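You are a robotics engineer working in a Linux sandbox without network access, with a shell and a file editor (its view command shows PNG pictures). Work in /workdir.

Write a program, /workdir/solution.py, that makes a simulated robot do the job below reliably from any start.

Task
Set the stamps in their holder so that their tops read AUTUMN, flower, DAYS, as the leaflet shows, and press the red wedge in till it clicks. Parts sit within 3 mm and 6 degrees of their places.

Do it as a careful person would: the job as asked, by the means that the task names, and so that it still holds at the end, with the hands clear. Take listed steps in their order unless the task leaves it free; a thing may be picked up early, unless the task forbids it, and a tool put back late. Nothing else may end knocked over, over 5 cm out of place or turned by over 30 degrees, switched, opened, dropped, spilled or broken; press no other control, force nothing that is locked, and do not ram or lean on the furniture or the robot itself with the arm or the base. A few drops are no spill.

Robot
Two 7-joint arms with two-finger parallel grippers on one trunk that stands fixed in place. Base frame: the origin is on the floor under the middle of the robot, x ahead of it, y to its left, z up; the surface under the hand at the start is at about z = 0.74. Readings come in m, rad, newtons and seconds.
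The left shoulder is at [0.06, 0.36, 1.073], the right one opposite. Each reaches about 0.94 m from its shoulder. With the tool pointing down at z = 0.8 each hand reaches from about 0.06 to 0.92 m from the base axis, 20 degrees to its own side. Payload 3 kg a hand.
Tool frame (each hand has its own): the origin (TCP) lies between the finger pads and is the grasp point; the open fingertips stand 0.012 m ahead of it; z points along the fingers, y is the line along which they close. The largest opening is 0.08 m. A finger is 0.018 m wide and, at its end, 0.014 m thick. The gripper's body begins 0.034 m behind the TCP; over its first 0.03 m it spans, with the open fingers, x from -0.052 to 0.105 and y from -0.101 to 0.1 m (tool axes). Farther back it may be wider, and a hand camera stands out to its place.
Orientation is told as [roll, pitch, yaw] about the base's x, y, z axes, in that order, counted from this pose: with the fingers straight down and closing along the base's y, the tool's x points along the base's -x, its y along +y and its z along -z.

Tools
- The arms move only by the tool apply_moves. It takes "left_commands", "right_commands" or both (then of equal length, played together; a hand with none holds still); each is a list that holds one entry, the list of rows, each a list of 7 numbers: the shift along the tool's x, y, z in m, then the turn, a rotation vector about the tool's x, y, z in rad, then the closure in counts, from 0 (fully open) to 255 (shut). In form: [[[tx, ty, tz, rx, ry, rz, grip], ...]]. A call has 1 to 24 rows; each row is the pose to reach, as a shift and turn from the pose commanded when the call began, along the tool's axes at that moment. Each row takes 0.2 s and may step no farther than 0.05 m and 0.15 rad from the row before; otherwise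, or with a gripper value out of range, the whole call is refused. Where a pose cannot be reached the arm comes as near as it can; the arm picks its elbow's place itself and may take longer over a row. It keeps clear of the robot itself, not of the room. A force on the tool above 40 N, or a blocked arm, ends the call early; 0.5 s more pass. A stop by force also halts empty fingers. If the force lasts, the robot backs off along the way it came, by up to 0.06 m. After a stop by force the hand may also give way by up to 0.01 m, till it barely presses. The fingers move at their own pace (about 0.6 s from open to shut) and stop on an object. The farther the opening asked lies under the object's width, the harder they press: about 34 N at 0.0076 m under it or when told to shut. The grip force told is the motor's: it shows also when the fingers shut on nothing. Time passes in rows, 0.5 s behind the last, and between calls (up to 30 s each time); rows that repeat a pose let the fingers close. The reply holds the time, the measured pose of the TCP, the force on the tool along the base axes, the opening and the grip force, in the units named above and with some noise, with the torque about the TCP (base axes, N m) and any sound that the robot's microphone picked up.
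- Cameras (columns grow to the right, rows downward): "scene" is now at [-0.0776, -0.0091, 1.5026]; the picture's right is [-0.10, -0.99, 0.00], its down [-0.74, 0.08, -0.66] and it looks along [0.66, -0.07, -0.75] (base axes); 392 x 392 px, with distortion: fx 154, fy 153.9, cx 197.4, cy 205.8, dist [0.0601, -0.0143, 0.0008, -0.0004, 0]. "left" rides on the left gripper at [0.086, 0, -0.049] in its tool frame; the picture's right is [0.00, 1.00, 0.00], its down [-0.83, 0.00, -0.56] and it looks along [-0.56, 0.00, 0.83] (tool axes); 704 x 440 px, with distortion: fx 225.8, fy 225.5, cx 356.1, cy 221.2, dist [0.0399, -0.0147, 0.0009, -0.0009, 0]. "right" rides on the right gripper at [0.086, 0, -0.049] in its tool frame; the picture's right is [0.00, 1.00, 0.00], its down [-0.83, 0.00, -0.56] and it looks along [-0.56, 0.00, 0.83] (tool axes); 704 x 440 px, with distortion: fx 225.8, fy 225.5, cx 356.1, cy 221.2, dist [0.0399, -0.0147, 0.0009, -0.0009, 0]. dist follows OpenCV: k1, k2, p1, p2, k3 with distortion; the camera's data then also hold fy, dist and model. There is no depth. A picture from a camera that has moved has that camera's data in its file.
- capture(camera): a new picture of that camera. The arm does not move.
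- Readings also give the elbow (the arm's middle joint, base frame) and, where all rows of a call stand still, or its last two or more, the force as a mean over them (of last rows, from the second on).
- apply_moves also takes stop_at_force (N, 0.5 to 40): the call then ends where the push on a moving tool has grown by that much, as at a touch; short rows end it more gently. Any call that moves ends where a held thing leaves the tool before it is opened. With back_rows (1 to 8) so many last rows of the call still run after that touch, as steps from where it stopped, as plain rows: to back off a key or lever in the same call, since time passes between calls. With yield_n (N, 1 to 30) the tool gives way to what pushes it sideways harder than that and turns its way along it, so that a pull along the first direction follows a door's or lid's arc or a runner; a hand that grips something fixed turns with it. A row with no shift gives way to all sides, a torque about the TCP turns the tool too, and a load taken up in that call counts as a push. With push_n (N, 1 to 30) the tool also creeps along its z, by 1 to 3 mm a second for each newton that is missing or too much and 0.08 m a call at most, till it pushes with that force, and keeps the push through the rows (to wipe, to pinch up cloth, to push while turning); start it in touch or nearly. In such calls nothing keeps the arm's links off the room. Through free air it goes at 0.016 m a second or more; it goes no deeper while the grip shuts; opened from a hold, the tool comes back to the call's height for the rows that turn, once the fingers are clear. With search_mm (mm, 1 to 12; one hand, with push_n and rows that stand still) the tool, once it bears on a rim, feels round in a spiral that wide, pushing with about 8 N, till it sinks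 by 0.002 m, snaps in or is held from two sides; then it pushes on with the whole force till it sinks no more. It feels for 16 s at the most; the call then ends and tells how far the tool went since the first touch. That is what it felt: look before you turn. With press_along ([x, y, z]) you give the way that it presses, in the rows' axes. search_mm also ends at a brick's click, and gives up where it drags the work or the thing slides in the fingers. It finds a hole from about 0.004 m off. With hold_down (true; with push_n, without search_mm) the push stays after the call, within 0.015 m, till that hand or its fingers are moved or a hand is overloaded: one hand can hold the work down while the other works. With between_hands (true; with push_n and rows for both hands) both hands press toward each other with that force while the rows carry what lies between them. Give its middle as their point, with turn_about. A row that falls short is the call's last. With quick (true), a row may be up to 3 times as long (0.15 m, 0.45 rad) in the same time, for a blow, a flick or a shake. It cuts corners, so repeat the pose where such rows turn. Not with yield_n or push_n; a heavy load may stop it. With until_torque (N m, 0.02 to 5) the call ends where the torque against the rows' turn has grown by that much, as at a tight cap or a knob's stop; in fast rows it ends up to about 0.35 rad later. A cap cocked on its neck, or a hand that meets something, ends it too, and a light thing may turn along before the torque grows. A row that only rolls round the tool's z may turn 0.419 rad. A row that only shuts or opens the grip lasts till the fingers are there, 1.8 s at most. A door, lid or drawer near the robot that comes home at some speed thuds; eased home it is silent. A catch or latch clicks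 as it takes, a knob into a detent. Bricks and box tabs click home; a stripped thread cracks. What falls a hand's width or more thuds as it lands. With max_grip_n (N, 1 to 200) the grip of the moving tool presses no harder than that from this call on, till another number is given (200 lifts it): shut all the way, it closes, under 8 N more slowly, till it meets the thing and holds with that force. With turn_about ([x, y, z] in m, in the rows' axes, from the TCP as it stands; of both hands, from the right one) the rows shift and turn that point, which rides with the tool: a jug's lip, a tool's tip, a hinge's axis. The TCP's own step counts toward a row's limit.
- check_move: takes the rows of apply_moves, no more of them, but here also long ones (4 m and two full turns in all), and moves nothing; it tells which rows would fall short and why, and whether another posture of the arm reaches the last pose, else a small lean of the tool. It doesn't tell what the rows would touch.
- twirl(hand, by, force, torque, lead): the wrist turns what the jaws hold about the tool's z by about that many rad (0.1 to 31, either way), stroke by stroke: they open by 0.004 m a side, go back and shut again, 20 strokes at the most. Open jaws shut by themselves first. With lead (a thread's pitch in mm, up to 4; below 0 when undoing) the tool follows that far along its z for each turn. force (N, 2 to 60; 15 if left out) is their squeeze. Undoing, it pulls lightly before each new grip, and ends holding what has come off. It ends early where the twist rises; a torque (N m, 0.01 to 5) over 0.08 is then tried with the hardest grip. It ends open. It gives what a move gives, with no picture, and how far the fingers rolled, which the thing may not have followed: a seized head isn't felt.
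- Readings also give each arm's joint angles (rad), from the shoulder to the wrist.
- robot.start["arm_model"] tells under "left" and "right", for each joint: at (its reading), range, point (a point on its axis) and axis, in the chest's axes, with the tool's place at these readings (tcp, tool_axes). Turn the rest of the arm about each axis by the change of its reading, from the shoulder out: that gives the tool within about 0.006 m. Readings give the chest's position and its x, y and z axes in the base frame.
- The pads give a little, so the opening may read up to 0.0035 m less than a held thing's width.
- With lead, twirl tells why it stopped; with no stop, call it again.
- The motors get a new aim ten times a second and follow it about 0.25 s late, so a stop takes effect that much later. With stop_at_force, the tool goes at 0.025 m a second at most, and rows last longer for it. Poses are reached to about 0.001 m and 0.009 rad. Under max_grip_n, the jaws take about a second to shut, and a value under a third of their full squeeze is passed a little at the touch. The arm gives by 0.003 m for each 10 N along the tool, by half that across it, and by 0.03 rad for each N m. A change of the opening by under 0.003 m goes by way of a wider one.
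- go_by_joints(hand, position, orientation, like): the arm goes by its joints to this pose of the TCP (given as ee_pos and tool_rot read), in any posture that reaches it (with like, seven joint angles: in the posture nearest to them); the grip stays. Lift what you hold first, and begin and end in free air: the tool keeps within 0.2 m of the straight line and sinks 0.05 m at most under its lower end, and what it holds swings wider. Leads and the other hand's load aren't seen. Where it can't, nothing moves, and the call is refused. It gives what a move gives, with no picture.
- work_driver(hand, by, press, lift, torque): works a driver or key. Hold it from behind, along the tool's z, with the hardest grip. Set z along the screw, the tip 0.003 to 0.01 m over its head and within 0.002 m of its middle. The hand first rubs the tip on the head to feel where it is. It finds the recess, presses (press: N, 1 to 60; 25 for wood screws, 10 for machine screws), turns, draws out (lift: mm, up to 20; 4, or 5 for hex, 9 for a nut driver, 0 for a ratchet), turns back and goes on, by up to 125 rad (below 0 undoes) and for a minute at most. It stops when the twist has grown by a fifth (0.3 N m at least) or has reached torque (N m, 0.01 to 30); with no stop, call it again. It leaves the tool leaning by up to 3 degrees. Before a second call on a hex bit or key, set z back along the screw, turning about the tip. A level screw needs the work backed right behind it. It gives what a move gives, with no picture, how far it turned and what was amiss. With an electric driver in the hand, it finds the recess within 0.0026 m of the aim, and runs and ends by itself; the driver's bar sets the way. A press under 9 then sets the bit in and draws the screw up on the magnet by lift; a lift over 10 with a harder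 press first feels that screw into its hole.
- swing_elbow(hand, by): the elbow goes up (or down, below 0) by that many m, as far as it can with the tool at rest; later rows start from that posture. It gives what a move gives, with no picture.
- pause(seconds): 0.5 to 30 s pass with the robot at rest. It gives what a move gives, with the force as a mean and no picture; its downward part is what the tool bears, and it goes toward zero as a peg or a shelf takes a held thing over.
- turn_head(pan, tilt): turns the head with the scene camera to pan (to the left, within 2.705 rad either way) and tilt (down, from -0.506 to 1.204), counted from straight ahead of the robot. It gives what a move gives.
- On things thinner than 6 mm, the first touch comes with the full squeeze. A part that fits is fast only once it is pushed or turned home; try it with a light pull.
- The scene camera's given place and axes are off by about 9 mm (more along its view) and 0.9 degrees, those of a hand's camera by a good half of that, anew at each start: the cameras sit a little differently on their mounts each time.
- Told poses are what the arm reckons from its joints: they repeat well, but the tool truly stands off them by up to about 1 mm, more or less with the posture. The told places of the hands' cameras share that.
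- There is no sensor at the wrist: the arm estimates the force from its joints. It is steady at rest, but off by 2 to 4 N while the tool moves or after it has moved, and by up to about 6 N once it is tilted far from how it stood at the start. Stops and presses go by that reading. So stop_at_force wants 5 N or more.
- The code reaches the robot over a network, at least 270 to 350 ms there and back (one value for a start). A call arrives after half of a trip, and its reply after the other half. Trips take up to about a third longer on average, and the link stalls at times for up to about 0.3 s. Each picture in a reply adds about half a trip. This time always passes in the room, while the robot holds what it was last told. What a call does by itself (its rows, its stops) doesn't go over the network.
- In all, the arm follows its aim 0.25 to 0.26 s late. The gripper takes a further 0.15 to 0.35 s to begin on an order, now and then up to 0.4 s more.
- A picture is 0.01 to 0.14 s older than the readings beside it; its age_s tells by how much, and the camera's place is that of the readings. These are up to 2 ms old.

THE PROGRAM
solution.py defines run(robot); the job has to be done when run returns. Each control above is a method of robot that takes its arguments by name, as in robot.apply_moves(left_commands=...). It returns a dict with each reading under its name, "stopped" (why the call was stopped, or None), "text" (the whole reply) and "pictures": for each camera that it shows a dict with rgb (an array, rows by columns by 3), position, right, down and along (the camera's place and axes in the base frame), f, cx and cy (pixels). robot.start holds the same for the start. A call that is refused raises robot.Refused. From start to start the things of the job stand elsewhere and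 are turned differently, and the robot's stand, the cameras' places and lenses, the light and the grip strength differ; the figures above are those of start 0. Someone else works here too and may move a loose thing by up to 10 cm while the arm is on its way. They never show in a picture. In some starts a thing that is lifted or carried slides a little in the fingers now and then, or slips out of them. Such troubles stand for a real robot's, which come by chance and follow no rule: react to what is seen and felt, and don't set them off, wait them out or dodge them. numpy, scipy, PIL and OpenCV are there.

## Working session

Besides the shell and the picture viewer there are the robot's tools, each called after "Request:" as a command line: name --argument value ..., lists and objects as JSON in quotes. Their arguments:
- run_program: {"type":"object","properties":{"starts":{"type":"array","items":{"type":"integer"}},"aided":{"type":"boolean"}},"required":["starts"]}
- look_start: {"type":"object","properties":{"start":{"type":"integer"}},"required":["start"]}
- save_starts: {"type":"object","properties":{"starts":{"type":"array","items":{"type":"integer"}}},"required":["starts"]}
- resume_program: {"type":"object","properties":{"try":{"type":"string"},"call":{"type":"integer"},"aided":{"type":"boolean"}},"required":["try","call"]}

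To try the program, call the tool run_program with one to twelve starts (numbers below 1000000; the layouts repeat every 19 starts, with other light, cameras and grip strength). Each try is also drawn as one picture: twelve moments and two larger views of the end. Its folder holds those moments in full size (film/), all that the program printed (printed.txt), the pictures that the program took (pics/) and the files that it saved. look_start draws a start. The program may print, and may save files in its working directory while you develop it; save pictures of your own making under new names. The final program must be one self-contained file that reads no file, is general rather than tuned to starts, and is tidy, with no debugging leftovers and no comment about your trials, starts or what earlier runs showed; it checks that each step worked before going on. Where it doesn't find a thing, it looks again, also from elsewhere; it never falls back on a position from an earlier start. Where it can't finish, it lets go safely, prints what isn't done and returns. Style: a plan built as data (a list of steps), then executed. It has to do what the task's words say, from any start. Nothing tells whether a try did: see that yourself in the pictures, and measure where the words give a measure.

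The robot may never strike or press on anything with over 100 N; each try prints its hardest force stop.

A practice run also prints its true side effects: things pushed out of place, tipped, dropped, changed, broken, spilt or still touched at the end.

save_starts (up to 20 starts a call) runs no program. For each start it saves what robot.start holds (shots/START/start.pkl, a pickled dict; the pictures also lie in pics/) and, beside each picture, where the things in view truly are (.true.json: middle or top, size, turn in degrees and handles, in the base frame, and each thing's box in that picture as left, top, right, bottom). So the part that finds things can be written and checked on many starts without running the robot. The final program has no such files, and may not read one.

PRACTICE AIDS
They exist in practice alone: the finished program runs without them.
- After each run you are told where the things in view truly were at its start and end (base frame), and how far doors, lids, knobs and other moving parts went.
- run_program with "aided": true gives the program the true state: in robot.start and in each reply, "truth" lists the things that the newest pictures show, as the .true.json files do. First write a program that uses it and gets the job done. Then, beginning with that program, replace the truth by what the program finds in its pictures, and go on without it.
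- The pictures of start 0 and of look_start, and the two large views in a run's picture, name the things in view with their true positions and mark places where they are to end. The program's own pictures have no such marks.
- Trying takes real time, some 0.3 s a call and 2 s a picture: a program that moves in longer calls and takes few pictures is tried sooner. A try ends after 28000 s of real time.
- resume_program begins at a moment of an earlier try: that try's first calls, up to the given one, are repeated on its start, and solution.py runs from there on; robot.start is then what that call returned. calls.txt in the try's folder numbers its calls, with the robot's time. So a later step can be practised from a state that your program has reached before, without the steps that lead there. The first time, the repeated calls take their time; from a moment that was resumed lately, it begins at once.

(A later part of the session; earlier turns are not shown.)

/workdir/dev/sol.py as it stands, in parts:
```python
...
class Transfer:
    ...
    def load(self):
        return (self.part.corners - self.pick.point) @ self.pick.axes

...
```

```bash
cd /workdir && cat src/a_head* src/d_plan*
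```

```text
"""Sets the stamps AUTUMN, flower, DAYS in their holder and locks them with the red wedge.

The hand cameras survey the bench and are calibrated on the stamps' labels. Each part is then
looked at closely, stood up or moved within reach if need be, lowered into the slot by feel and
checked in a picture. Lengths are in metres and angles in radians, except where it says otherwise.
"""
import contextlib
import heapq
import itertools
from collections import Counter
from dataclasses import dataclass, replace
from typing import Callable

import cv2
import numpy as np
from scipy.optimize import least_squares
from scipy.spatial import ConvexHull
from scipy.spatial.transform import Rotation

# ------------------------------------------------------------------ the things of the job

FLOWER, WEDGE, UNREAD, HOLDER = "flower", "wedge", "unread stamp", "holder"
ROW = [*"AUTUMN", FLOWER, *"DAYS"]
REVERSIBLE = {"N", "O", FLOWER, WEDGE}          # these look the same after half a turn

MM = 0.001
UP = np.array([0.0, 0.0, 1.0])
TABLE_Z, BOARD_Z, LEDGE_Z, RIM_Z = 0.740, 0.758, 0.762, 0.779
STAMP_SIZE = np.array([0.018, 0.022, 0.036])    # along the line of text, up the letter, foot to top
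WEDGE_SIZE = np.array([0.012, 0.022, 0.036])
HOLDER_SIZE = np.array([0.256, 0.035, 0.021])
HEIGHT = STAMP_SIZE[2]
SLOT_END = 0.1064                               # from the holder's middle to either end of its slot
WEDGE_HOME_Z = 0.783                            # height of the wedge's middle once it has clicked
TRIANGLE_X = 0.119                              # the red mark at the wedge's end of the holder

# Blocks in the holder's frame (x along the text, y up the letters): x, y, half sizes, top.
BOARD = (0.0, -0.077, 0.345, 0.165, BOARD_Z)
HOLDER_BLOCKS = [(0.0, 0.0, SLOT_END, 0.0115, LEDGE_Z),
                 (0.0, 0.0145, 0.128, 0.003, RIM_Z), (0.0, -0.0145, 0.128, 0.003, RIM_Z),
                 (0.1173, 0.0, 0.011, 0.0175, RIM_Z), (-0.1173, 0.0, 0.011, 0.0175, RIM_Z)]
FITTINGS = [(0.123, 0.0, 0.015, 0.027, 0.768), (-0.123, 0.0, 0.015, 0.027, 0.768),  # holder's jig
            (0.200, -0.008, 0.020, 0.025, 0.771),                                   # wooden nest
            (-0.505, -0.085, 0.115, 0.165, 0.773)]                                  # cloth
LEAFLET_FOOT, LEAFLET_HALF_WIDTH, LEAFLET_SLOPE = 0.106, 0.25, np.radians(60)
TABLE_FRONT = 0.38                              # how far the table surely goes from the board's middle

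# The marks on the labels as strokes, in millimetres from the label's middle.
GLYPHS = {
    "A": [[(-5.35, -8.3), (0, 6.1), (5.35, -8.3)], [(-3, -2.2), (3, -2.2)]],
    "U": [[(-5, 9), (-5, -2.6), (-3.9, -5), (-1.6, -6.3), (1.6, -6.3), (3.9, -5), (5, -2.6), (5, 9)]],
    "T": [[(-5.15, 6.3), (5.15, 6.3)], [(0, 6.3), (0, -6.5)]],
    "M": [[(-5.1, -9), (-5, 6.2), (0, -0.5), (5, 6.2), (5.1, -9)]],
    "N": [[(-5.1, -9), (-5.1, 6.45), (5.1, -6.45), (5.1, 9)]],
    "D": [[(-5, 6.25), (-5, -6.25), (1, -6), (3.5, -4.4), (5, -1.7), (5, 1.7), (3.5, 4.4), (1, 6),
           (-5, 6.25)]],
    "Y": [[(-4.8, 7.3), (0, 0.3), (4.8, 7.3)], [(0, 0.3), (0, -6.6)]],
    "S": [[(2.8, 5), (1.6, 6.1), (-1.5, 5.9), (-3, 4), (-2.2, 1.6), (2.2, -1.4), (3, -3.8), (2.1, -5.6),
           (-1, -6.4), (-3.2, -4.9)]],
    "E": [[(3.1, 6.2), (-3.2, 6.2), (-3.2, -6.2), (3.2, -6.2)], [(-3.2, 0), (2.9, 0)]],
    "O": [[(5.25 * np.cos(a), 6.35 * np.sin(a)) for a in np.radians(range(0, 361, 20))]],
    "R": [[(-4.6, -9), (-4.6, 6.3), (-0.2, 6.1), (1.5, 4.6), (1.6, 2.3), (-0.1, 0.2), (-4.3, 0)],
          [(-0.6, 0), (5.1, -8.2)]],
    FLOWER: [[(0, -5.9), (0, 5.9)], [(-5.1, -3), (5.1, 3)], [(-5.1, 3), (5.1, -3)]],
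}


class Stuck(Exception):
    """A step of the plan can't be finished."""


class Mishap(Exception):
    """Something didn't go as expected; the step looks again and has another try."""


# ------------------------------------------------------------------ geometry

def turn(axis, angle):
    return Rotation.from_rotvec(np.multiply.outer(angle, axis)).as_matrix()


def heading(vector):
    return np.arctan2(vector[1], vector[0])


def wrap(angle):
    return (angle + np.pi) % (2 * np.pi) - np.pi


def unit(rows):
    return rows / (np.linalg.norm(rows, axis=-1, keepdims=True) + 1e-9)


def grid(*axes):
    return np.array(list(itertools.product(*axes)), float)


def box_corners(size):
    return grid(*[(-0.5, 0.5)] * 3) * size


def climb(score, start, step, halvings=4):
    """Pattern search for the largest value of `score`, which rates many rows of values at once."""
    best, step = np.array(start, float), np.array(step, float)
    moves = grid(*[(0, -1, 1)] * len(best))
    for _ in range(5 * halvings):
        scores = score(best + moves * step)
        pick = int(np.argmax(scores))
        best = best + moves[pick] * step
        if pick == 0:
            step, halvings = step / 2, halvings - 1
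            if not halvings:
                break
    return best, float(scores[pick])


@dataclass(eq=False)
class Part:
    """A stamp, the wedge or the holder. The columns of `axes` go with its sizes."""
    name: str
    centre: np.ndarray
    axes: np.ndarray

    @property
    def size(self):
        return {WEDGE: WEDGE_SIZE, HOLDER: HOLDER_SIZE}.get(self.name, STAMP_SIZE)

    @property
    def uprightness(self):
        """1 on its foot, 0 lying, -1 on its head."""
        return round(self.axes[2, 2])

    @property
    def leans(self):
        return abs(self.axes[2]).max() < 0.99

    @property
    def stands(self):
        return self.uprightness == 1 and not self.leans

    @property
    def half_height(self):
        return abs(self.axes[2]) @ self.size / 2

    @property
    def top(self):
        return self.centre + UP * self.half_height

    @property
    def corners(self):
        return self.centre + box_corners(self.size) @ self.axes.T

    def distance(self, point):
        return np.linalg.norm((self.centre - point)[:2])

    def is_at(self, place, distance, angle):
        straight = self.axes[:, 0] @ place.axes[:, 0]
        return (self.distance(place.centre) < distance and abs(self.centre[2] - place.centre[2]) < 0.002
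                and (abs(straight) if self.name in REVERSIBLE else straight) > np.cos(angle))

    def room(self, point):
        """How far a point lies outside its outline, seen from above."""
        return np.max(block_gaps([self.block()], point[None])[:2])

    def block(self):
        """Its outline as an obstacle: x, y, heading, half sizes, top."""
        angle = heading(self.axes[:, np.argmin(abs(self.axes[2]))])
        return [*self.centre[:2], angle, *(abs(turn(UP, -angle) @ self.axes) @ self.size / 2)[:2], self.top[2]]


def block_gaps(blocks, points):
    """How far each point lies outside each block: along its length, along its width and above it."""
    x, y, angle, half_x, half_y, top = np.asarray(blocks).T[:, :, None]
    dx, dy = points[:, 0] - x, points[:, 1] - y
    return (abs(np.cos(angle) * dx + np.sin(angle) * dy) - half_x,
            abs(np.cos(angle) * dy - np.sin(angle) * dx) - half_y, points[:, 2] - top)


class Bench:
    """What is known of the work place."""

    def __init__(self, holder):
        self.holder = holder
        self.board = replace(holder)
        self.row = []           # the stamps that stand in their places, from the first on
        self.parts = []         # all other parts
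        self.spares = []        # the stamps that aren't needed, as they stood at first
        self.inspected = []     # the parts that were looked at from all sides since the last transfer
        self.phantoms = []      # what was taken for a part until it was looked at closely

    def fixtures(self):
        return [[*(frame.centre + frame.axes @ [x, y, 0])[:2], heading(frame.axes[:, 0]), *rest]
                for frame, blocks in ((self.board, [BOARD]), (self.holder, HOLDER_BLOCKS), (self.board, FITTINGS))
                for x, y, *rest in blocks]

    def blocks(self, *without):
        return np.array(self.fixtures() + [part.block() for part in self.row + self.parts if part not in without])

    def spot(self, x, y, z):
        """The point at (x, y) from the board's middle, in the holder's axes."""
        return np.r_[(self.board.centre + self.board.axes @ [BOARD[0] + x, BOARD[1] + y, 0])[:2], z]

    def levels(self, point):
        """The heights of the surfaces on which a part with its middle over `point` may rest."""
        blocks = self.blocks(*self.parts)
        outside = np.maximum(*block_gaps(blocks, point[None])[:2])[:, 0]
        lowest = max([TABLE_Z, *blocks[outside < -0.004, 5]])
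        return sorted({round(z, 3) for z in [TABLE_Z, *blocks[outside < 0.012, 5]] if z >= lowest})

    def could_prop(self, part):
        """Whether something higher than what it rests on is near enough for that part to lean on."""
        others = [other for other in self.parts if other.distance(part.centre) < 0.012]
        blocks = self.blocks(*others)
        blocks = blocks[blocks[:, 5] > part.corners[:, 2].min() + 0.003]
        return (np.maximum(*block_gaps(blocks, part.corners)[:2]) < 0.006).any()

    def has_room_for(self, part):
        """Whether a part that rests like that keeps out of the holder's walls and the other fixtures."""
        give = 0.0055 if part.leans else 0.0035
        core = part.centre + grid(*[np.linspace(-1, 1, 6)] * 3) * (part.size / 2 - give) @ part.axes.T
        return self.clearances(core, 0, np.array(self.fixtures())).min() > 0

    def is_on_holder(self, part):
        return self.holder.room(part.centre) < 0

    def is_in_slot(self, part):
        return self.is_on_holder(part) and part.corners[:, 2].min() < RIM_Z - 0.003

    def is_cocked(self, part):
        """Whether a part is caught in the slot, leaning a little toward one of its walls."""
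        _, across, up = abs(part.axes[:, 2] @ self.holder.axes)
        return self.is_in_slot(part) and across > 0.1 and up > 0.87

    def square_to_slot(self, part):
        """Takes a part that fills the slot's width to be centred and in line. Gripped otherwise, it would jam."""
        across = self.holder.axes[:, 1]
        side = part.axes[:, 1] * np.sign(part.axes[:, 1] @ across)
        if side @ across > 0.97:
            part.axes = turn(np.cross(side, across), 1.0) @ part.axes
            part.centre = part.centre - (part.centre - self.holder.centre) @ across * across

    def clearances(self, points, radii, blocks):
        """The least distance of some balls from the table, the leaflet and, if it is small, each block."""
        along, back, _ = ((points - self.board.centre) @ self.board.axes).T
        radii, table = np.broadcast_to(radii, len(points)), points[:, 2] - TABLE_Z
        leaflet = np.maximum(table * np.cos(LEAFLET_SLOPE) - (back - LEAFLET_FOOT) * np.sin(LEAFLET_SLOPE),
                             abs(along) - LEAFLET_HALF_WIDTH)
        low = table - radii < 0.075
        gaps = np.sqrt(sum(np.maximum(gap, 0) ** 2 for gap in block_gaps(blocks, points[low]))) - radii[low]
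        return np.concatenate([((table, leaflet) - radii).min(axis=1), gaps.min(axis=1, initial=1.0)])

    def place(self, index):
        """The part of that number in the row as it is to stand; the wedge comes after the stamps."""
        x = -SLOT_END + STAMP_SIZE[0] * (index + 0.5)
        name, z = (ROW[index], LEDGE_Z + HEIGHT / 2) if index < len(ROW) else (WEDGE, WEDGE_HOME_Z)
        if name == WEDGE:
            x = (x - STAMP_SIZE[0] / 2 + SLOT_END) / 2
        return Part(name, np.r_[(self.holder.centre + x * self.holder.axes[:, 0])[:2], z], self.holder.axes)

    def next_place(self):
        """Where the next part goes, allowing for how the last stamp of the row was seen to stand."""
        place = self.place(len(self.row))
        if self.row:
            along = place.axes[:, 0]
            off = (self.row[-1].centre - self.place(len(self.row) - 1).centre) @ along
            place.centre = place.centre + np.clip(off / (1 + (place.name == WEDGE)), -0.002, 0.002) * along
        return place

    def extend_row(self):
        """Counts to the row the stamps that have been seen in their places at its end. Returns its length."""
        for place in map(self.place, range(len(self.row), len(ROW))):
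            seated = [stamp for stamp in self.named(place.name) if stamp.is_at(place, 0.004, 0.1)]
            if not seated:
                break
            self.row.append(seated[0])
            self.forget(seated[0])
        return len(self.row)

    def reopen_row(self):
        """Counts the stamps of a row that isn't locked yet as loose parts again."""
        if len(self.row) <= len(ROW):
            self.row, self.parts = [], self.row + self.parts

    def add(self, part):
        """Notes a part in place of whatever was thought to be there."""
        self.parts = [other for other in self.parts if other.distance(part.centre) > 0.012] + [part]

    def forget(self, part):
        self.parts = [other for other in self.parts if other.distance(part.centre) > 0.005]

    def named(self, name):
        return [part for part in self.parts if part.name == name]

    def needs_inspection(self, part):
        return part.name not in GLYPHS and part not in self.inspected

    def missing_stamps(self):
        """How many stamps have been seen neither with their label up nor otherwise."""
        unseen = Counter(ROW + [spare.name for spare in self.spares])
        unseen -= Counter(part.name for part in self.row + self.parts)
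        return max(sum(unseen.values()) - len(self.named(UNREAD)), 0)

    def missing_wedge(self):
        return all(part.name != WEDGE for part in self.row + self.parts)

    def missing(self):
        return self.missing_stamps() + self.missing_wedge()


# ------------------------------------------------------------------ choosing grips and ways

SKYLINE = np.array([[0, 0, 0, 9, 9, 0.80]])     # a block over everything that stands on the bench
MILD = [-30, -26, -23, -20, -10, 0, 10, 20, 23, 26, 30]     # tilts in degrees for a plain grip
STEEP = [-35, -30, 35, 40, 45, 50]              # tilts in degrees for a grip that is to tip a part up
SKEWS = [-26, -13, 0, 13, 26]                   # degrees by which fingers may meet a part that is hard to get at
GRIP_OFFSETS = grid(np.arange(-0.02, 0.021, 0.004), np.arange(0, 0.017, 0.004))    # aside and up from the middle
FACE_GRID = grid(*[np.linspace(-0.475, 0.475, 20)] * 2)
INSERT_GAP = 0.006                              # a stamp is lowered this far from its neighbour


@dataclass
class Transfer:
    """One pick and one put: `part` is gripped at `pick`, let go at `put` and then rests as `result`."""
    arm: Arm
    part: Part
    pick: Pose
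    width: float
    opening: float
    cost: float
    put: Pose = None
    result: Part = None

    @property
    def load(self):
        return (self.part.corners - self.pick.point) @ self.pick.axes

    @property
    def slant(self):
        """The least change of tilt that brings the part level."""
< truncated lines 340-377 >
...The cost of having the hand at that pose; infinite if it can't be there."""
        strain = arm.strain(pose)
        if np.isinf(strain):
            return strain
        away = np.hypot(*(blocks[:, :2] - pose.point[:2]).T) - np.hypot(*blocks[:, 3:5].T)
        blocks = blocks[away < 0.14 + 0.2 * abs(pose.tilt)]
        fingers = self.bench.clearances(pose.to_base(finger_points(opening)), 0, blocks)
        gaps = np.r_[fingers, self.bench.clearances(*arm.body(pose), blocks) * 0.7]
        if gaps.min() < 0.0018:
            return np.inf
        repeats = sum(pose.near(other, 0.015, 0.15) for other in self.failed)
        return strain + (np.maximum(1 - gaps / 0.009, 0) ** 2).sum() * 4 + 2 * repeats

    @staticmethod
    def effort(arm, pose):
        return 0.1 * abs(pose.yaw - arm.pose.yaw) + np.linalg.norm(pose.point - arm.pose.point)

    @staticmethod
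    def grip_points(part, axis, pose, tipping):
        """Where on the part the TCP may go with the hand turned as in `pose`, each with a cost."""
        if part.uprightness and not part.leans:
            shift = 0.0
            if part.uprightness == 1 and axis == 1:
                # The fingers keep off the side that comes to stand against the stamp before.
                lean = pose.axes[:, 2] @ part.axes[:, 0]
                shift = 0.001 - part.size[0] / 2 + max(FINGER_HALF_WIDTH * np.cos(pose.tilt) - TIP_AHEAD * lean,
                                                       (FINGER_HALF_WIDTH + 0.002 * lean) / np.cos(pose.tilt))
            return [(cost, part.top + rise * UP + shift * part.axes[:, 0]) for cost, rise in ((0, -0.002), (5, 0.003))]
        middle = part.centre + UP * max(finger_depth(pose.tilt) + 0.003 - part.half_height, 0)
        if tipping:
            from_the_top = pose.axes[:, 2] @ part.axes[:, 2] < 0
            return [(0.0, middle + (HEIGHT / 2 - 0.005) * part.axes[:, 2])] * int(from_the_top)
        face = part.centre + FACE_GRID * np.delete(part.size, axis) @ np.delete(part.axes, axis, 1).T
        options = []
        for aside, rise in GRIP_OFFSETS:
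            point = middle + aside * unit(np.cross(UP, part.axes[:, axis])) + rise * UP
            x, _, z = ((face - point) @ pose.axes).T
            overlap = np.mean((abs(x) < FINGER_HALF_WIDTH) & (abs(z) < TIP_AHEAD)) * np.delete(part.size, axis).prod()
            if overlap > 80 * MM ** 2:
                options.append((40 * np.hypot(aside, rise) + max(2 - overlap / (100 * MM ** 2), 0) * 3, point))
        return sorted(options, key=lambda option: option[0])

    def grips(self, part, axes, tilts, blocks, tipping=False, skew=0.0):
        """The ways to take a part with the fingers closing along one of these of its axes, best first.

        With a `skew` the fingers come askew by that angle, and turn the part as they close.
        """
        part, found = replace(part, axes=turn(UP, skew) @ part.axes), []
        slopes = abs(part.axes[2])
        level_axes = [axis for axis in axes if slopes[axis] < min(slopes.min() + 0.12, 0.45)]
        for arm, axis, sign, tilt in itertools.product(self.arms, level_axes, (1, -1), np.radians(tilts)):
            turned = arm.pose_for(part.centre, heading(sign * part.axes[:, axis]) - np.pi / 2, tilt)
            best = Transfer(arm, part, turned, part.size[axis], 0.0, np.inf)
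            for cost, point in self.grip_points(part, axis, turned, tipping):
                pose = replace(turned, point=point)
                cost += self.effort(arm, pose) + (0 if tipping else (tilt / 0.45) ** 2) + 10 * abs(skew)
                reach = FINGER_HALF_WIDTH + np.linalg.norm((point - part.centre)[:2])
                span = (best.width + 2 * reach * abs(np.sin(skew))) / np.cos(skew)
                for extra, opening in ((0.0, span + 0.014), (0.7, span + 0.007)):
                    if cost + extra < best.cost and opening <= FULL_OPENING:
                        total = cost + extra + self.risk(arm, pose, opening, blocks)
                        best = replace(best, pick=pose, opening=opening, cost=total) if total < best.cost else best
            found += [best] if np.isfinite(best.cost) else []
        return sorted(found, key=lambda transfer: transfer.cost)

    def any_grips(self, part, blocks):
        """Plain grips on any of the part's faces or, if there is none, steep ones and ones that are askew."""
        awkward = (grip for skew in np.radians(SKEWS)
                   for grip in self.grips(part, [0, 1, 2], MILD + STEEP, blocks, skew=skew))
        return self.grips(part, [0, 1, 2], MILD, blocks) or sorted(awkward, key=lambda grip: grip.cost)

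    def grip_cost(self, part, axes, blocks):
        return min((grip.cost for grip in self.grips(part, axes, MILD, blocks)), default=np.inf)

    def obstacle(self, part, target, axes, allowance, movable):
        """The one of the movable parts, if any, that keeps the fingers from having `part` at `target`."""
        near = sorted((other for other in movable if other.distance(target.centre) < 0.06),
                      key=lambda other: other.distance(target.centre))
        cost = self.grip_cost(target, axes, self.bench.blocks(part)) if near else 0.0
        for count, other in enumerate(near if cost > allowance else [], 1):
            if cost > self.grip_cost(target, axes, self.bench.blocks(part, *near[:count])) + allowance:
                return other
        return None

    def first_to_move(self, part, place):
        """That part, or whatever has to be looked at or put aside before it can go to its place."""
        bench = self.bench
        movable = [other for other in bench.parts if other.name in [*ROW, WEDGE, UNREAD] and other is not part]
        spares = [other for other in bench.parts if other not in [part, *movable]]
        other = next(filter(bench.is_on_holder, movable), None) or self.obstacle(part, place, [1], 2.5, movable) or part
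        while other:
            part, movable = other, [rest for rest in movable if rest is not other]
            if bench.needs_inspection(part):
                return part
            other = self.obstacle(part, part, [0, 1, 2], 6.0, movable)
        # The row is undone, or a spare stamp touched, only where there is hardly another way.
        if bench.is_on_holder(part) and not bench.is_cocked(part):
            if self.obstacle(part, part, [0, 1, 2], 15.0, bench.row[-3:]):
                return bench.row[-1]
        return self.obstacle(part, part, [0, 1, 2], 30.0, spares) or part

    def with_put_cost(self, transfer, blocks):
        """Adds the cost of turning the hand and of letting go."""
        turning = 0.1 * abs(transfer.put.yaw - transfer.pick.yaw)
        risk = self.risk(transfer.arm, transfer.put, transfer.width + 0.009, blocks)
        return replace(transfer, cost=transfer.cost + turning + risk)

    def to_place(self, part, place, blocks):
        """The transfers that take a standing part straight to its place."""
        flips = (0, np.pi) if part.name in REVERSIBLE else (0,)
        grips = [grip for flip in flips if part.stands and part.name == place.name
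                 for grip in self.grips(replace(part, axes=part.axes @ turn(UP, flip)), [1], MILD, blocks)]
        return cheapest_first([(grip.cost, lambda grip=grip: self.with_put_cost(grip.ending_at(place), blocks))
                               for grip in grips])

    def free_spots(self, blocks):
        """Empty places on the board or the table before it, with a cost: best where both arms reach."""
        spots = []
        for x, y in grid(np.arange(-0.3, 0.301, 0.03), np.arange(-0.26, 0.021, 0.02)):
            point = self.bench.spot(x, y, 0)
            levels = self.bench.levels(point)
            point[2] = levels[-1]
            room = np.maximum(*block_gaps(blocks[blocks[:, 5] > point[2] + 0.001], point[None])[:2]).min()
            inset = min(BOARD[2] - abs(x), BOARD[3] - abs(y))
            if levels in ([TABLE_Z], [BOARD_Z]) and room > 0.033 and abs(inset) > 0.02:
                far = max(np.linalg.norm((point - arm.shoulder)[:2]) for arm in self.arms)
                spots.append((8 * max(far - 0.70, 0) + 30 * max(0.06 - room, 0) + 0.5 * (inset < 0), point))
        return sorted(spots, key=lambda spot: spot[0])[:40]

    def to_free_spot(self, grips, blocks, uprightness):
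        """The transfers that leave a part on a free spot, tipped over if need be to rest like that."""
        def finish(grip, point, cost, yaw, tip, lean):
            put = grip.arm.pose_for(point, yaw, grip.pick.tilt + tip - np.sign(tip) * lean)
            corners = grip.load @ put.axes.T
            put = put.shifted(-np.r_[corners.mean(0)[:2], min(corners[:, 2].min(), -finger_depth(put.tilt) - 0.003)])
            result = Part(grip.part.name, point, Pose(point, yaw, grip.pick.tilt + tip).axes
                          @ grip.pick.axes.T @ grip.part.axes)
            result.centre = point + UP * result.half_height
            return self.with_put_cost(replace(grip, put=put, result=result, cost=cost), blocks)

        options, spots = [], self.free_spots(blocks)
        for grip in grips[:12]:
            for tip in grip.slant + np.array([0, np.pi / 2, -np.pi / 2]):
                axes = replace(grip.pick, tilt=grip.pick.tilt + tip).axes @ grip.pick.axes.T @ grip.part.axes
                if round(axes[2, 2]) != uprightness:
                    continue
                # A stamp that is let go leaning a little rights itself; the narrow wedge doesn't.
                for lean in np.radians([0, 5, 10] if abs(tip) > 1 and grip.part.name != WEDGE else [0]):
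                    if not -0.8 < grip.pick.tilt + tip - np.sign(tip) * lean < 1.06:
                        continue
                    for (cost, point), yaw in itertools.product(spots, np.radians(range(0, 360, 30))):
                        given = (grip, point, grip.cost + cost + 8 * lean, yaw, tip, lean)
                        options.append((given[2] + 0.3 + (abs(tip) > 1), lambda given=given: finish(*given)))
        return cheapest_first(options)

    def forward(self, part, place, blocks):
        """The transfers that make headway: a standing part goes to the holder, any other is tipped up."""
        if part.uprightness == 1 or part.leans:
            return self.to_place(part, place, blocks)
        return self.to_free_spot(self.grips(part, [0, 1], STEEP, blocks, True), blocks, part.uprightness + 1)

    def transfers(self, part, place):
        """What may be done next with a part, the best first. Without a `place` it is just put aside.

        Where going forward is awkward or can't be done, it is first moved to a spot from which it can.
        """
        blocks = self.bench.blocks(part)
        ranked, fair = [], 5.0
        if place:
            ranked = [(transfer.cost, transfer) for transfer in itertools.islice(self.forward(part, place, blocks), 10)]
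            fair = min(self.grip_cost(place, [1], blocks), 15) + 2.5 if part.stands else fair
            yield from (transfer for cost, transfer in ranked if cost < fair)
            ranked = [(cost, transfer) for cost, transfer in ranked if cost >= fair]
        moves = self.to_free_spot(self.any_grips(part, blocks), blocks, part.uprightness)
        good = 0
        for transfer in itertools.islice(moves, 0, 160, 2):
            if not place:
                onward = [0.0]
            elif part.uprightness == 1:
                onward = [then.cost for then in itertools.islice(self.to_place(transfer.result, place, blocks), 1)]
            else:
                onward = [then.cost + 2 for then in self.grips(transfer.result, [0, 1], STEEP, blocks, True)]
            ranked.append((transfer.cost + min(onward, default=30) + 1.5, transfer))
            good += min(onward, default=30) < fair + 1
            if good == 4:
                break
        yield from (transfer for _, transfer in sorted(ranked, key=lambda entry: entry[0]))

    def route(self, arm, start, goal):
        """Up, across just high enough to clear everything, and down to `goal`."""
        span, bend = max(arm.span(start), arm.span(goal), 0.69), min(arm.bend(start), arm.bend(goal), 0.3)
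        count = int(max(np.linalg.norm(goal.point - start.point) / 0.036,
                        np.hypot(goal.yaw - start.yaw, goal.tilt - start.tilt) / 0.134)) + 2
        tool = np.vstack([finger_points(arm.width), arm.load])
        for z in np.arange(0.82, 1.1, 0.008):
            a, b = (pose.at_height(max(z, pose.point[2])) for pose in (start, goal))
            across = [arm.eased(a.toward(b, share), span, bend) for share in np.linspace(0, 1, count)[1:-1]]
            if all(self.bench.clearances(*balls, SKYLINE).min() > 0.01
                   for pose in [a, *across, b] for balls in (arm.body(pose), (pose.to_base(tool), 0))):
                rise, sink = a.point[2] - start.point[2] > 0.002, b.point[2] - goal.point[2] > 0.002
                return [a, a] * int(rise) + across + [b, b] * int(sink) + [goal]
        raise Stuck("there is no clear way for the hand")

    def confirm(self, transfer):
        """Whether the arm itself says that it gets to both ends of the transfer."""
        way = [transfer.arm.pose]
        for pose in (transfer.pick, transfer.put):
            leg = self.route(transfer.arm, way[-1], self.hover(pose))
            way += leg[::-(len(leg) // 9 + 1)][::-1] + [pose]
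            if not transfer.arm.can_follow(way[1:]):
                self.failed.append(pose)
                return False
        return True

    @staticmethod
    def hover(pose):
        """The pose straight over `pose` from which the camera has a good look at the place."""
        return pose.shifted(UP * max(0.052, 0.105 - (pose.axes @ CAMERA_IN_TOOL)[2]))

    def viewpoints(self, part, bearings):
        """One arm, and for it poses that put its camera on these sides of the part, as far as it can."""
        plans = []
        for arm in self.arms:
            poses, total = [], 0.0
            for bearing in bearings:
                options = []
                for tilt, back in itertools.product((0.0, -0.3, 0.3), (0.015, -0.025)):
                    point = np.r_[part.centre[:2] + back * np.array([np.cos(bearing), np.sin(bearing)]),
                                  0.83 + 0.1 * max(-tilt, 0)]
                    pose = arm.pose_for(point, bearing + np.pi, tilt)
                    options.append((self.risk(arm, pose, arm.width, SKYLINE) + abs(tilt) + (back < 0), pose))
                cost, pose = min(options, key=lambda option: option[0])
                poses += [pose] if cost < 5 else []
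                total += min(cost, 5)
            poses.sort(key=lambda pose: pose.yaw)
            if poses:
                poses = min(poses, poses[::-1], key=lambda order: self.effort(arm, order[0]))
                plans.append((total + self.effort(arm, poses[0]), arm, poses))
        return min(plans, key=lambda plan: plan[0], default=(0, None, []))[1:]
```

```bash
cd /workdir && cat src/e_job.py
```

```text
# ------------------------------------------------------------------ the job

# Camera poses for the left hand, mirrored for the right: ahead of and beside the board's middle,
# height, yaw, tilt. The second set looks from elsewhere and takes in the table round the board.
SURVEYS = [[(-0.18, 0.30, 0.99, 0.0, 0.35), (-0.02, 0.30, 0.98, 0.0, 0.1), (-0.03, 0.07, 0.97, 0.0, 0.0),
            (-0.16, 0.08, 0.98, 0.0, 0.6), (-0.02, 0.22, 0.91, -1.57, 0.0), (0.03, 0.16, 0.92, -2.95, 0.0)],
           [(-0.03, 0.43, 0.97, 0.0, 0.2), (-0.24, 0.40, 0.97, 0.0, 0.5), (-0.28, 0.14, 0.97, 0.0, 0.5),
            (-0.10, 0.17, 0.95, 0.0, 0.3), (-0.07, 0.02, 0.93, 0.0, 0.0), (0.04, 0.30, 0.93, -1.57, 0.0),
            (0.02, 0.10, 0.93, -2.6, 0.0)]]
COCKED = 0.002  # a stamp whose top is this far beside the slot's middle leans
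TRIES = 40      # looks, transfers and recoveries that may be spent on bringing one part to its place


class Job:
    """The steps of the plan and what they have found out so far."""

    def __init__(self, robot):
        self.robot = robot
        self.arms = [Arm(robot, name) for name in SIDES]
        self.labels = Labels()
        self.bench = self.planner = self.mounts = None
        self.current = None     # the transfer that is under way
        self.squeezed = False   # whether a cocked part was squeezed since the last transfer
        self.unfound = 0        # how many parts the last search didn't turn up
        self.spares_at_risk = False
        self.lookouts = {}      # for each stamp of the row, an arm and a pose from which it was seen

    # Looking.

    def make_way(self, arm=None):
        for other in self.arms:
            if other is not arm and not other.pose.near(other.rest, 0.02, 0.1):
                other.move(*self.planner.route(other, other.pose, other.rest))

    def travel(self, arm, goal):
        self.make_way(arm)
        arm.move(*self.planner.route(arm, arm.pose, goal))

    def views(self, pictures):
        return [View(picture, self.mounts[hand], hidden) for hand, picture, hidden in pictures]

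    def look(self, arm):
        views = self.views([arm.picture()])
        self.labels.update(self.bench, views)
        return views[0]

    def look_around(self, part, bearings):
        arm, poses = self.planner.viewpoints(part, bearings)
        pictures = []
        for pose in poses:
            with contextlib.suppress(Mishap):
                self.travel(arm, pose)
                pictures.append(arm.picture())
        views = self.views(pictures)
        self.labels.update(self.bench, views)
        return views

    def surveys(self):
        """Takes one set of pictures of the bench after the other, and each time yields all so far."""
        pictures, middle = [], self.bench.spot(0, 0, 0)
        for poses in SURVEYS:
            for arm, (ahead, beside, z, yaw, tilt) in itertools.product(self.arms, poses):
                pose = Pose(middle + [ahead, arm.side * beside, z], arm.side * yaw, tilt)
                pose = pose.shifted(-pose.axes @ CAMERA_IN_TOOL)
                if arm.span(pose) < ARM_SPAN - 0.006:
                    with contextlib.suppress(Mishap):
                        arm.set_opening(FULL_OPENING)
                        self.travel(arm, pose)
                        pictures.append(arm.picture())
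            yield pictures

    def take_stock(self, views):
        """Finds all the parts anew, those in the row too."""
        bench = self.bench
        bench.reopen_row()
        bench.parts = [part for part in bench.parts if part.name in GLYPHS]
        self.labels.update(bench, views)
        bench.extend_row()
        if bench.missing_wedge():
            find_blocks(bench, views, WEDGE)
        if bench.missing_stamps():
            find_blocks(bench, views, UNREAD)

    def search(self):
        """Surveys the bench, and if need be again from elsewhere, until every part is accounted for."""
        bench = self.bench
        for pictures in self.surveys():
            views = self.views(pictures)
            self.take_stock(views)
            if not bench.missing():
                break
        if bench.missing() and bench.phantoms:
            bench.phantoms = []
            self.take_stock(views)
        self.unfound = bench.missing()

    def find(self, place):
        """The part to work on for that place. A missing stamp may be one whose label doesn't show."""
        bench = self.bench
        parts = bench.named(place.name) or bench.named(UNREAD) * (place.name != WEDGE)
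        return min(parts, key=lambda part: part.distance(place.centre), default=None)

    def inspect(self, part):
        """Looks at a part that shows no label from all sides, to see how it rests and where its foot is."""
        bench, views = self.bench, self.look_around(part, part.block()[2] + np.arange(4) * np.pi / 2)
        if part not in bench.parts:
            return
        bench.forget(part)
        score, seen = fit_block(bench, views, part.name, part.centre)
        seen = tell_ends(views, seen) if score > 0.27 else None
        if not seen or seen.name == UNREAD and seen.stands and not bench.is_on_holder(seen):
            bench.phantoms.append(part)
        else:
            bench.add(seen)
            bench.inspected.append(seen)

    def track_holder(self, view):
        """Notes where the holder, which has some play in its jig, stands in this picture."""
        score, holder = shift_holder([view], self.bench.holder, 1, 0.003, 0.2 * MM)
        if score > 0.15:
            self.bench.holder = holder

    def sideways_offset(self, view, place):
        """How far the label in that place is seen beside the slot's middle; infinite if it isn't seen."""
        score, seen = self.labels.fit([view], place.name, place.top, heading(place.axes[:, 0]))
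        if score < STILL_THERE or not seen.is_at(place, 0.006, 0.1):
            return np.inf
        self.track_holder(view)
        return abs((seen.centre - self.bench.holder.centre) @ place.axes[:, 1])

    def row_views(self, index, taken):
        """Yields the views taken so far, then new ones of that place of the row, which it adds to them."""
        yield from list(taken)
        for arm, pose in filter(None, map(self.lookouts.get, (min(index + 2, len(ROW) - 1), index))):
            with contextlib.suppress(Mishap):
                self.travel(arm, pose)
                taken.append(self.look(arm))
                yield taken[-1]
        place = self.bench.place(index)
        yield from self.look_around(place, heading(place.axes[:, 0]) + np.array([0, np.pi]))

    def first_flaw(self):
        """The first stamp of the row, if any, that isn't seen straight in its place, and its offset."""
        taken = []
        for index, stamp in enumerate(self.bench.row):
            offset = np.inf
            for view in self.row_views(index, taken):
                offset = min(offset, self.sideways_offset(view, self.bench.place(index)))
                if offset < COCKED:
                    break
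            else:
                return stamp, offset
        return None, 0.0

    # Handling.

    def choose(self, part, place):
        """The best transfer that the arm itself confirms it can make."""
        for transfer in itertools.islice(self.planner.transfers(part, place), 20):
            self.make_way(transfer.arm)
            if self.planner.confirm(transfer):
                return transfer
        self.make_way()
        for arm in self.arms:
            arm.unwind()
        self.bench.forget(part)
        raise Mishap(f"there is no safe way to move the {part.name}")

    def approach(self, part, place):
        """Hovers over the part until a fresh picture bears the chosen transfer out. None if it is gone."""
        transfer = self.choose(part, place)
        for _ in range(3):
            planned, arm = transfer, transfer.arm
            arm.set_opening(transfer.opening)
            self.travel(arm, self.planner.hover(transfer.pick))
            view = self.look(arm)
            if part.name not in GLYPHS and view.shows(part.centre, 0.01, 1.2 * MM):
                if OUTLINES[part.name].fit([view], part)[0] < 0.2:
                    self.bench.forget(part)
            if part not in self.bench.parts:
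                return None
            if self.bench.is_in_slot(part):
                self.track_holder(view)
                self.bench.square_to_slot(part)
            transfer = self.choose(part, place)
            if transfer.arm is arm and transfer.pick.near(planned.pick, 0.01, 0.3):
                break
        return transfer

    def pick(self, transfer):
        arm = transfer.arm
        arm.set_opening(transfer.opening)
        self.travel(arm, self.planner.hover(transfer.pick))
        blocked = arm.feel(transfer.pick)
        if not blocked:
            arm.set_opening(0.0)
        held = arm.width + 0.001
        if blocked or abs(held - transfer.width) > (0.005 if transfer.part.name == UNREAD else 0.002):
            self.planner.failed.append(transfer.pick)
            raise Mishap(f"no grip on the {transfer.part.name}")
        arm.load, transfer.width = transfer.load, held
        self.bench.forget(transfer.part)

    @staticmethod
    def check_grip(transfer):
        if transfer.arm.width < transfer.width - 0.004:
            raise Mishap(f"the {transfer.part.name} slipped out of the fingers")

    def let_go(self, arm):
        """Opens the fingers a little and lifts them clear."""
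        arm.load = np.zeros((0, 3))
        if arm.is_shut:
            arm.set_opening(arm.width + 0.010)
        clear = self.planner.hover(arm.pose.at_height(min(arm.point[2], 0.8)))
        if clear.point[2] > arm.point[2]:
            arm.move(clear)

    def set_down(self, transfer):
        arm = transfer.arm
        self.look(arm)
        if any(part.distance(transfer.result.centre) < 0.03 for part in self.bench.parts):
            raise Mishap("something has come to stand on the free spot")
        arm.feel(transfer.put.shifted(-OVERSHOOT * UP))
        self.check_grip(transfer)
        if arm.point[2] > transfer.put.point[2] + 0.012:
            self.bench.add(replace(transfer.result, name=UNREAD))
            raise Mishap("something lies on the free spot")
        self.let_go(arm)
        self.bench.add(replace(transfer.result))
        self.look(arm)

    def push_down(self, transfer, seat):
        """Lowers the held part by feel, a second time if it catches. Returns whether it got to its seat."""
        arm, is_wedge, goal = transfer.arm, transfer.part.name == WEDGE, seat
        for _ in range(2):
            arm.feel(goal.at_height(seat.point[2] - OVERSHOOT), force=WEDGE_N if is_wedge else TOUCH_N)
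            self.check_grip(transfer)
            if arm.point[2] < seat.point[2] + (0.010 if is_wedge else 0.006) or is_wedge and arm.clicked:
                return True
            goal = arm.pose
        return False

    def insert(self, transfer):
        """Lowers the part into the slot. A stamp is slid up to its neighbour and seated, the wedge pushed home."""
        arm, is_wedge = transfer.arm, transfer.part.name == WEDGE
        self.track_holder(self.look(arm))
        transfer = transfer.ending_at(self.bench.next_place())
        along, across = transfer.result.axes.T[:2]
        for aside in (0.0, 0.0015, -0.0015):
            entry = transfer.put.shifted(aside * across + (0 if is_wedge else INSERT_GAP) * along)
            arm.move(entry.at_height(arm.pose.point[2]))
            if self.push_down(transfer, entry):
                break
            arm.move(arm.pose.shifted(0.012 * UP))
        else:
            self.planner.failed.append(transfer.put)
            del self.bench.row[-1:]     # it may have been shifted, so it is to be found anew
            raise Mishap(f"the {transfer.part.name} doesn't go into the slot")
        if not is_wedge:
            lifted = arm.pose.shifted(0.0015 * UP)
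            arm.feel(lifted, lifted.shifted(-(INSERT_GAP + OVERSHOOT) * along))
            arm.feel(arm.pose.shifted(-OVERSHOOT * UP))
        self.let_go(arm)
        self.bench.add(transfer.result)
        if not is_wedge:
            self.look(arm)
            self.lookouts[len(self.bench.row)] = arm, arm.pose
        elif not arm.clicked:
            self.press_home(transfer.result, transfer.result)

    def press_home(self, wedge, place):
        """Presses on the top of the wedge, which stands in its place, with the shut fingers."""
        grips = self.planner.grips(place, [1], MILD, self.bench.blocks(wedge))
        if not grips:
            raise Stuck("the fingers can't get at the wedge")
        arm, home = grips[0].arm, replace(grips[0].pick, point=place.top + UP * finger_depth(grips[0].pick.tilt))
        home.point[:2] -= (home.axes @ [FINGER_HALF_WIDTH * -np.sign(home.tilt), 0, TIP_AHEAD])[:2]
        arm.set_opening(0.0)
        self.travel(arm, self.planner.hover(home))
        arm.feel(home.shifted(-OVERSHOOT * UP), force=PRESS_N)
        self.let_go(arm)
        if not arm.clicked:
            raise Stuck("the wedge is in the slot but doesn't click")

    def straighten(self, part):
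        """Squeezes a part that is cocked in the slot upright and seats it. Pulled, it would lift the holder."""
        upright, across = self.bench.place(0), self.bench.holder.axes[:, 1]
        upright.centre = part.centre - (part.centre - upright.centre) @ across * across
        self.squeezed = True
        for grip in self.planner.grips(upright, [1], MILD, self.bench.blocks(part))[:1]:
            self.current = grip
            grip.arm.set_opening(min(2 * abs((part.corners - upright.centre) @ across).max() + 0.014, FULL_OPENING))
            self.travel(grip.arm, self.planner.hover(grip.pick))
            if not grip.arm.feel(grip.pick):
                grip.arm.set_opening(0.0)
                grip.arm.feel(grip.pick.shifted(-OVERSHOOT * UP))
            self.bench.forget(part)
            self.recover()

    def recover(self):
        """Puts back what is still held, and lifts the open hand clear."""
        transfer, arm = self.current, self.current.arm
        if len(arm.load) and arm.width > transfer.width - 0.004:
            self.travel(arm, self.planner.hover(transfer.pick))
            arm.feel(transfer.pick.shifted(-OVERSHOOT * UP))
            self.bench.add(transfer.part)
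        self.let_go(arm)
        self.current = None
        self.look(arm)

    def advance(self, next_place):
        """Does one thing toward filling the next place: a search, a closer look or a transfer."""
        bench, place = self.bench, next_place()
        wanted = self.find(place)
        if not wanted or bench.missing() > self.unfound:
            self.search()
            if not self.find(next_place()):
                raise Stuck(f"the {next_place().name} can't be found")
            return
        part = self.planner.first_to_move(wanted, place)
        if bench.needs_inspection(part):
            self.inspect(part)
        elif bench.is_cocked(part) and not self.squeezed:
            self.straighten(part)
        elif (part.name == place.name == WEDGE and part.uprightness and not part.leans
              and part.distance(place.centre) < 0.008):
            self.press_home(part, place)
        else:
            self.transfer(part, place if part is wanted else None)

    def transfer(self, part, place):
        """Picks the part up, and puts it in its place if it can go straight there, or else on a free spot."""
        self.bench.inspected, self.squeezed = [], False
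        self.spares_at_risk |= any(spare.name == part.name for spare in self.bench.spares)
        if part in self.bench.row:
            self.bench.parts.append(self.bench.row.pop())
        transfer = self.current = self.approach(part, place)
        if transfer:
            self.pick(transfer)
            self.travel(transfer.arm, self.planner.hover(transfer.put))
            self.check_grip(transfer)
            into_slot = transfer.result is place and place not in self.bench.spares
            (self.insert if into_slot else self.set_down)(transfer)
            self.current = None

    def work_until(self, done, next_place):
        """Brings parts to the places that `next_place` names, clearing up after any mishap."""
        for _ in range(TRIES):
            if not self.current and done():
                return
            try:
                self.recover() if self.current else self.advance(next_place)
            except (Mishap, self.robot.Refused) as mishap:
                self.spares_at_risk = True
                print(f"Trying again: {mishap}")
        raise Stuck(f"the {next_place().name} won't go to its place")

    # The steps.

    def find_holder(self):
        holder = spot_holder([View(picture) for picture in self.robot.start["pictures"].values()])
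        for pan, tilt in ((0.0, 0.85), (0.4, 0.8), (-0.4, 0.8)):
            if holder is None:
                for arm in self.arms:
                    arm.move(arm.rest.at_height(1.1))
                self.robot.turn_head(pan=pan, tilt=tilt)
                holder = spot_holder([View(self.robot.capture(camera="scene")["pictures"]["scene"])])
        if holder is None:
            raise Stuck("the holder isn't in sight")
        self.bench = Bench(holder)
        self.planner = Planner(self.bench, self.arms)

    def survey_bench(self):
        """Calibrates the hand cameras, measures the holder and finds the parts."""
        bench = self.bench
        for pictures in self.surveys():
            views = [View(picture, hidden=hidden) for _, picture, hidden in pictures]
            bench.board = bench.holder = measure_holder(views, bench.holder)[1]
            self.mounts = calibrate(self.labels, bench, pictures)
            if self.mounts:
                break
        else:
            raise Stuck("too few stamps are in sight to calibrate the cameras")
        views = self.views(pictures)
        score, holder = measure_holder(views, bench.holder)
        if score < 0.25:
            raise Stuck("the holder isn't where it was seen, with its mark at the right")
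        bench.board = bench.holder = holder
        self.take_stock(views)
        bench.spares = [replace(part) for part in bench.parts if part.name in GLYPHS and part.name not in ROW]

    def set_stamp(self, index):
        """Brings the stamp of that number to the holder, until a picture shows it in its place."""
        self.work_until(lambda: self.bench.extend_row() > index, self.bench.next_place)

    def check_row(self):
        """Reads the whole row once more before it is locked, and sets right what doesn't stand true."""
        bench = self.bench
        for _ in range(5):
            stamp, offset = self.first_flaw()
            if not stamp:
                return
            print(f"Trying again: the {stamp.name} isn't seen straight in its place")
            bench.reopen_row()
            bench.forget(stamp)
            if np.isfinite(offset):
                with contextlib.suppress(Mishap):
                    self.straighten(stamp)
            self.work_until(lambda: bench.extend_row() == len(ROW), bench.next_place)
        raise Stuck("the row doesn't come straight")

    def lock_row(self):
        bench = self.bench
        for arm in self.arms:
            arm.clicked = False
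        self.work_until(lambda: bench.extend_row() == len(ROW) and any(arm.clicked for arm in self.arms),
                        bench.next_place)
        bench.parts = [part for part in bench.parts if part.name != WEDGE]
        bench.row.append(bench.next_place())

    def mind_spares(self):
        """After a mishap, looks whether the spare stamps still stand as they did, and puts them back if not."""
        for home in self.bench.spares if self.spares_at_risk else []:
            self.look_around(home, [np.pi])
            self.work_until(lambda: any(part.is_at(home, 0.02, 0.3) for part in self.bench.named(home.name)),
                            lambda: home)

    def clear_hands(self):
        if self.current:
            self.recover()
        self.make_way()


@dataclass
class Step:
    title: str
    action: Callable
    arguments: tuple = ()


PLAN = [Step("find the holder", Job.find_holder),
        Step("survey the bench", Job.survey_bench),
        *[Step(f"set stamp {index + 1}, {name}", Job.set_stamp, (index,)) for index, name in enumerate(ROW)],
        Step("check the row", Job.check_row),
        Step("press the wedge in till it clicks", Job.lock_row),
        Step("see that the spare stamps stand as before", Job.mind_spares),
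        Step("take the hands clear", Job.clear_hands)]


def run(robot):
    job, troubles = Job(robot), (Stuck, Mishap, robot.Refused)
    for number, step in enumerate(PLAN):
        try:
            step.action(job, *step.arguments)
        except troubles as trouble:
            print(f"Stopped: {trouble}. Not done: {'; '.join(left.title for left in PLAN[number:])}.")
            if job.planner:
                with contextlib.suppress(*troubles):
                    job.clear_hands()
            return
    print("The stamps are set and the wedge has clicked.")
```

```bash
cd /workdir && ls; ls -t tries 2>/dev/null | head -20; cat dev/s.sh dev/l.sh; ls shots | head -50
```

```text
dev
lst.py
pics
runs
shots
solution.py
src
start0
v
#!/bin/bash
# summary of a run's logs
for d in /workdir/runs/$1_start*; do echo "== $(basename $d) adv $(grep -c ADVANCE $d/log.txt) stock $(grep -c STOCK $d/log.txt) checks $(grep -c 'CHECK [lr]' $d/log.txt) $(tail -1 $d/log.txt)"; grep -E "MISHAP|lost|^ROW|Traceback|Error|heard|'stopped': '[^t]" $d/log.txt | grep -v "MISHAP in \(advance\|choose\|inspect\|fill\)XX" | cut -c1-${2:-230} | head -${3:-10}; done
#!/bin/bash
# l.sh RUN pattern lines : decisions after a pattern
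awk -v p="$2" '$0~p{f=1} f' /workdir/runs/$1/log.txt | grep -vE "^    #[0-9]+ ([0-9]+s|pic|CHECK)|^   [A-Za-z]+ \[|^  holder|MISHAP in advance (there|the N)" | sed -E 's/unread stamp/?/g; s/(\.[0-9]),/,/g; s/\.[0-9]\]/]/g; s/ cost/ c/; s/^ADVANCE/A/' | cut -c1-${4:-190} | head -${3:-30}
0
1
10
11
12
13
14
15
16
17
18
2
3
4
5
6
7
8
9
```

```bash
cd /workdir && ls -t runs | head -14; d=runs/$(ls -t runs | head -1); ls $d; ls $d/film | head -20; cat $d/printed.txt | head; ls shots/0 shots/0/pics; python3 -c "
import json,glob
f=glob.glob('shots/0/pics/*scene*.true.json')[0]
d=json.load(open(f))
print(type(d))
for t in (d if isinstance(d,list) else d.get('things',d)):
    print(t)
" | cut -c1-330
```

```text
029_start122
029_start121
029_start120
029_start128
029_start123
029_start125
029_start126
029_start124
029_start127
029_start129
028_start108
028_start115
028_start119
027_start119
calls.txt
film
film.png
pics
printed.txt
solution.py
00_0s.png
01_26s.png
02_93s.png
03_118s.png
04_167s.png
05_213s.png
06_297s.png
07_368s.png
08_537s.png
09_665s.png
10_867s.png
11_933s.png
Trying again: stopped in row 11 (left hand): the held thing left the tool; the commanded pose is now the measured one
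Trying again: stopped in row 17 (right hand): the held thing left the tool; the commanded pose is now the measured one
The stamps are set and the wedge has clicked.
shots/0:
pics
start.pkl

shots/0/pics:
000_left.json
000_left.png
000_left.true.json
000_right.json
000_right.png
000_right.true.json
000_scene.json
000_scene.png
000_scene.true.json
<class 'dict'>
{'name': 'letter a stamp', 'centre': [0.78, 0.281, 0.776], 'size': [0.018, 0.022, 0.036], 'yaw': 69.0, 'tilt': 0, 'foot_top_z': [0.758, 0.794], 'box': [142, 185, 147, 191]}
{'name': 'letter a stamp', 'centre': [0.565, 0.006, 0.776], 'size': [0.018, 0.022, 0.036], 'yaw': 122.0, 'tilt': 0, 'foot_top_z': [0.758, 0.794], 'box': [183, 205, 188, 211]}
{'name': 'letter d stamp', 'centre': [0.468, -0.113, 0.749], 'size': [0.018, 0.022, 0.036], 'yaw': 81.0, 'tilt': 90, 'foot_top_z': [0.74, 0.758], 'box': [204, 219, 208, 225]}
{'name': 'letter m stamp', 'centre': [0.771, 0.242, 0.776], 'size': [0.018, 0.022, 0.036], 'yaw': 151.0, 'tilt': 0, 'foot_top_z': [0.758, 0.794]}
{'name': 'letter n stamp', 'centre': [0.826, -0.112, 0.776], 'size': [0.018, 0.022, 0.036], 'yaw': 147.0, 'tilt': 0, 'foot_top_z': [0.758, 0.794]}
{'name': 'letter s stamp', 'centre': [0.785, -0.232, 0.776], 'size': [0.018, 0.022, 0.036], 'yaw': -163.0, 'tilt': 0, 'foot_top_z': [0.758, 0.794]}
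{'name': 'letter t stamp', 'centre': [0.612, -0.09, 0.776], 'size': [0.018, 0.022, 0.036], 'yaw': -39.0, 'tilt': 0, 'foot_top_z': [0.758, 0.794], 'box': [197, 198, 201, 205]}
{'name': 'letter u stamp', 'centre': [0.844, -0.043, 0.776], 'size': [0.018, 0.022, 0.036], 'yaw': 74.0, 'tilt': 0, 'foot_top_z': [0.758, 0.794]}
{'name': 'letter u stamp', 'centre': [0.785, -0.286, 0.776], 'size': [0.018, 0.022, 0.036], 'yaw': -60.0, 'tilt': 0, 'foot_top_z': [0.758, 0.794]}
{'name': 'letter y stamp', 'centre': [0.818, -0.19, 0.776], 'size': [0.018, 0.022, 0.036], 'yaw': 89.0, 'tilt': 0, 'foot_top_z': [0.758, 0.794]}
{'name': 'flower stamp', 'centre': [0.745, -0.389, 0.749], 'size': [0.018, 0.022, 0.036], 'yaw': 80.0, 'tilt': 90, 'foot_top_z': [0.74, 0.758], 'box': [235, 186, 241, 190]}
{'name': 'locking wedge', 'centre': [0.663, -0.075, 0.776], 'size': [0.012, 0.022, 0.036], 'yaw': -121.0, 'tilt': 0, 'foot_top_z': [0.758, 0.794]}
{'name': 'letter r stamp', 'centre': [0.69, -0.17, 0.776], 'size': [0.018, 0.022, 0.036], 'yaw': -81.0, 'tilt': 0, 'foot_top_z': [0.758, 0.794]}
{'name': 'letter e stamp', 'centre': [0.635, 0.24, 0.776], 'size': [0.018, 0.022, 0.036], 'yaw': -98.0, 'tilt': 0, 'foot_top_z': [0.758, 0.794], 'box': [146, 200, 151, 206]}
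{'name': 'stamp project board', 'centre': [0.68, -0.02, 0.755], 'size': [0.69, 0.33, 0.031], 'yaw': -90.0, 'tilt': 0, 'foot_top_z': [0.74, 0.771], 'box': [132, 179, 245, 222]}
{'name': 'stamp holder', 'centre': [0.755, -0.02, 0.768], 'size': [0.257, 0.035, 0.021], 'yaw': -90.0, 'tilt': 0, 'foot_top_z': [0.758, 0.779], 'box': [169, 185, 206, 192]}
```

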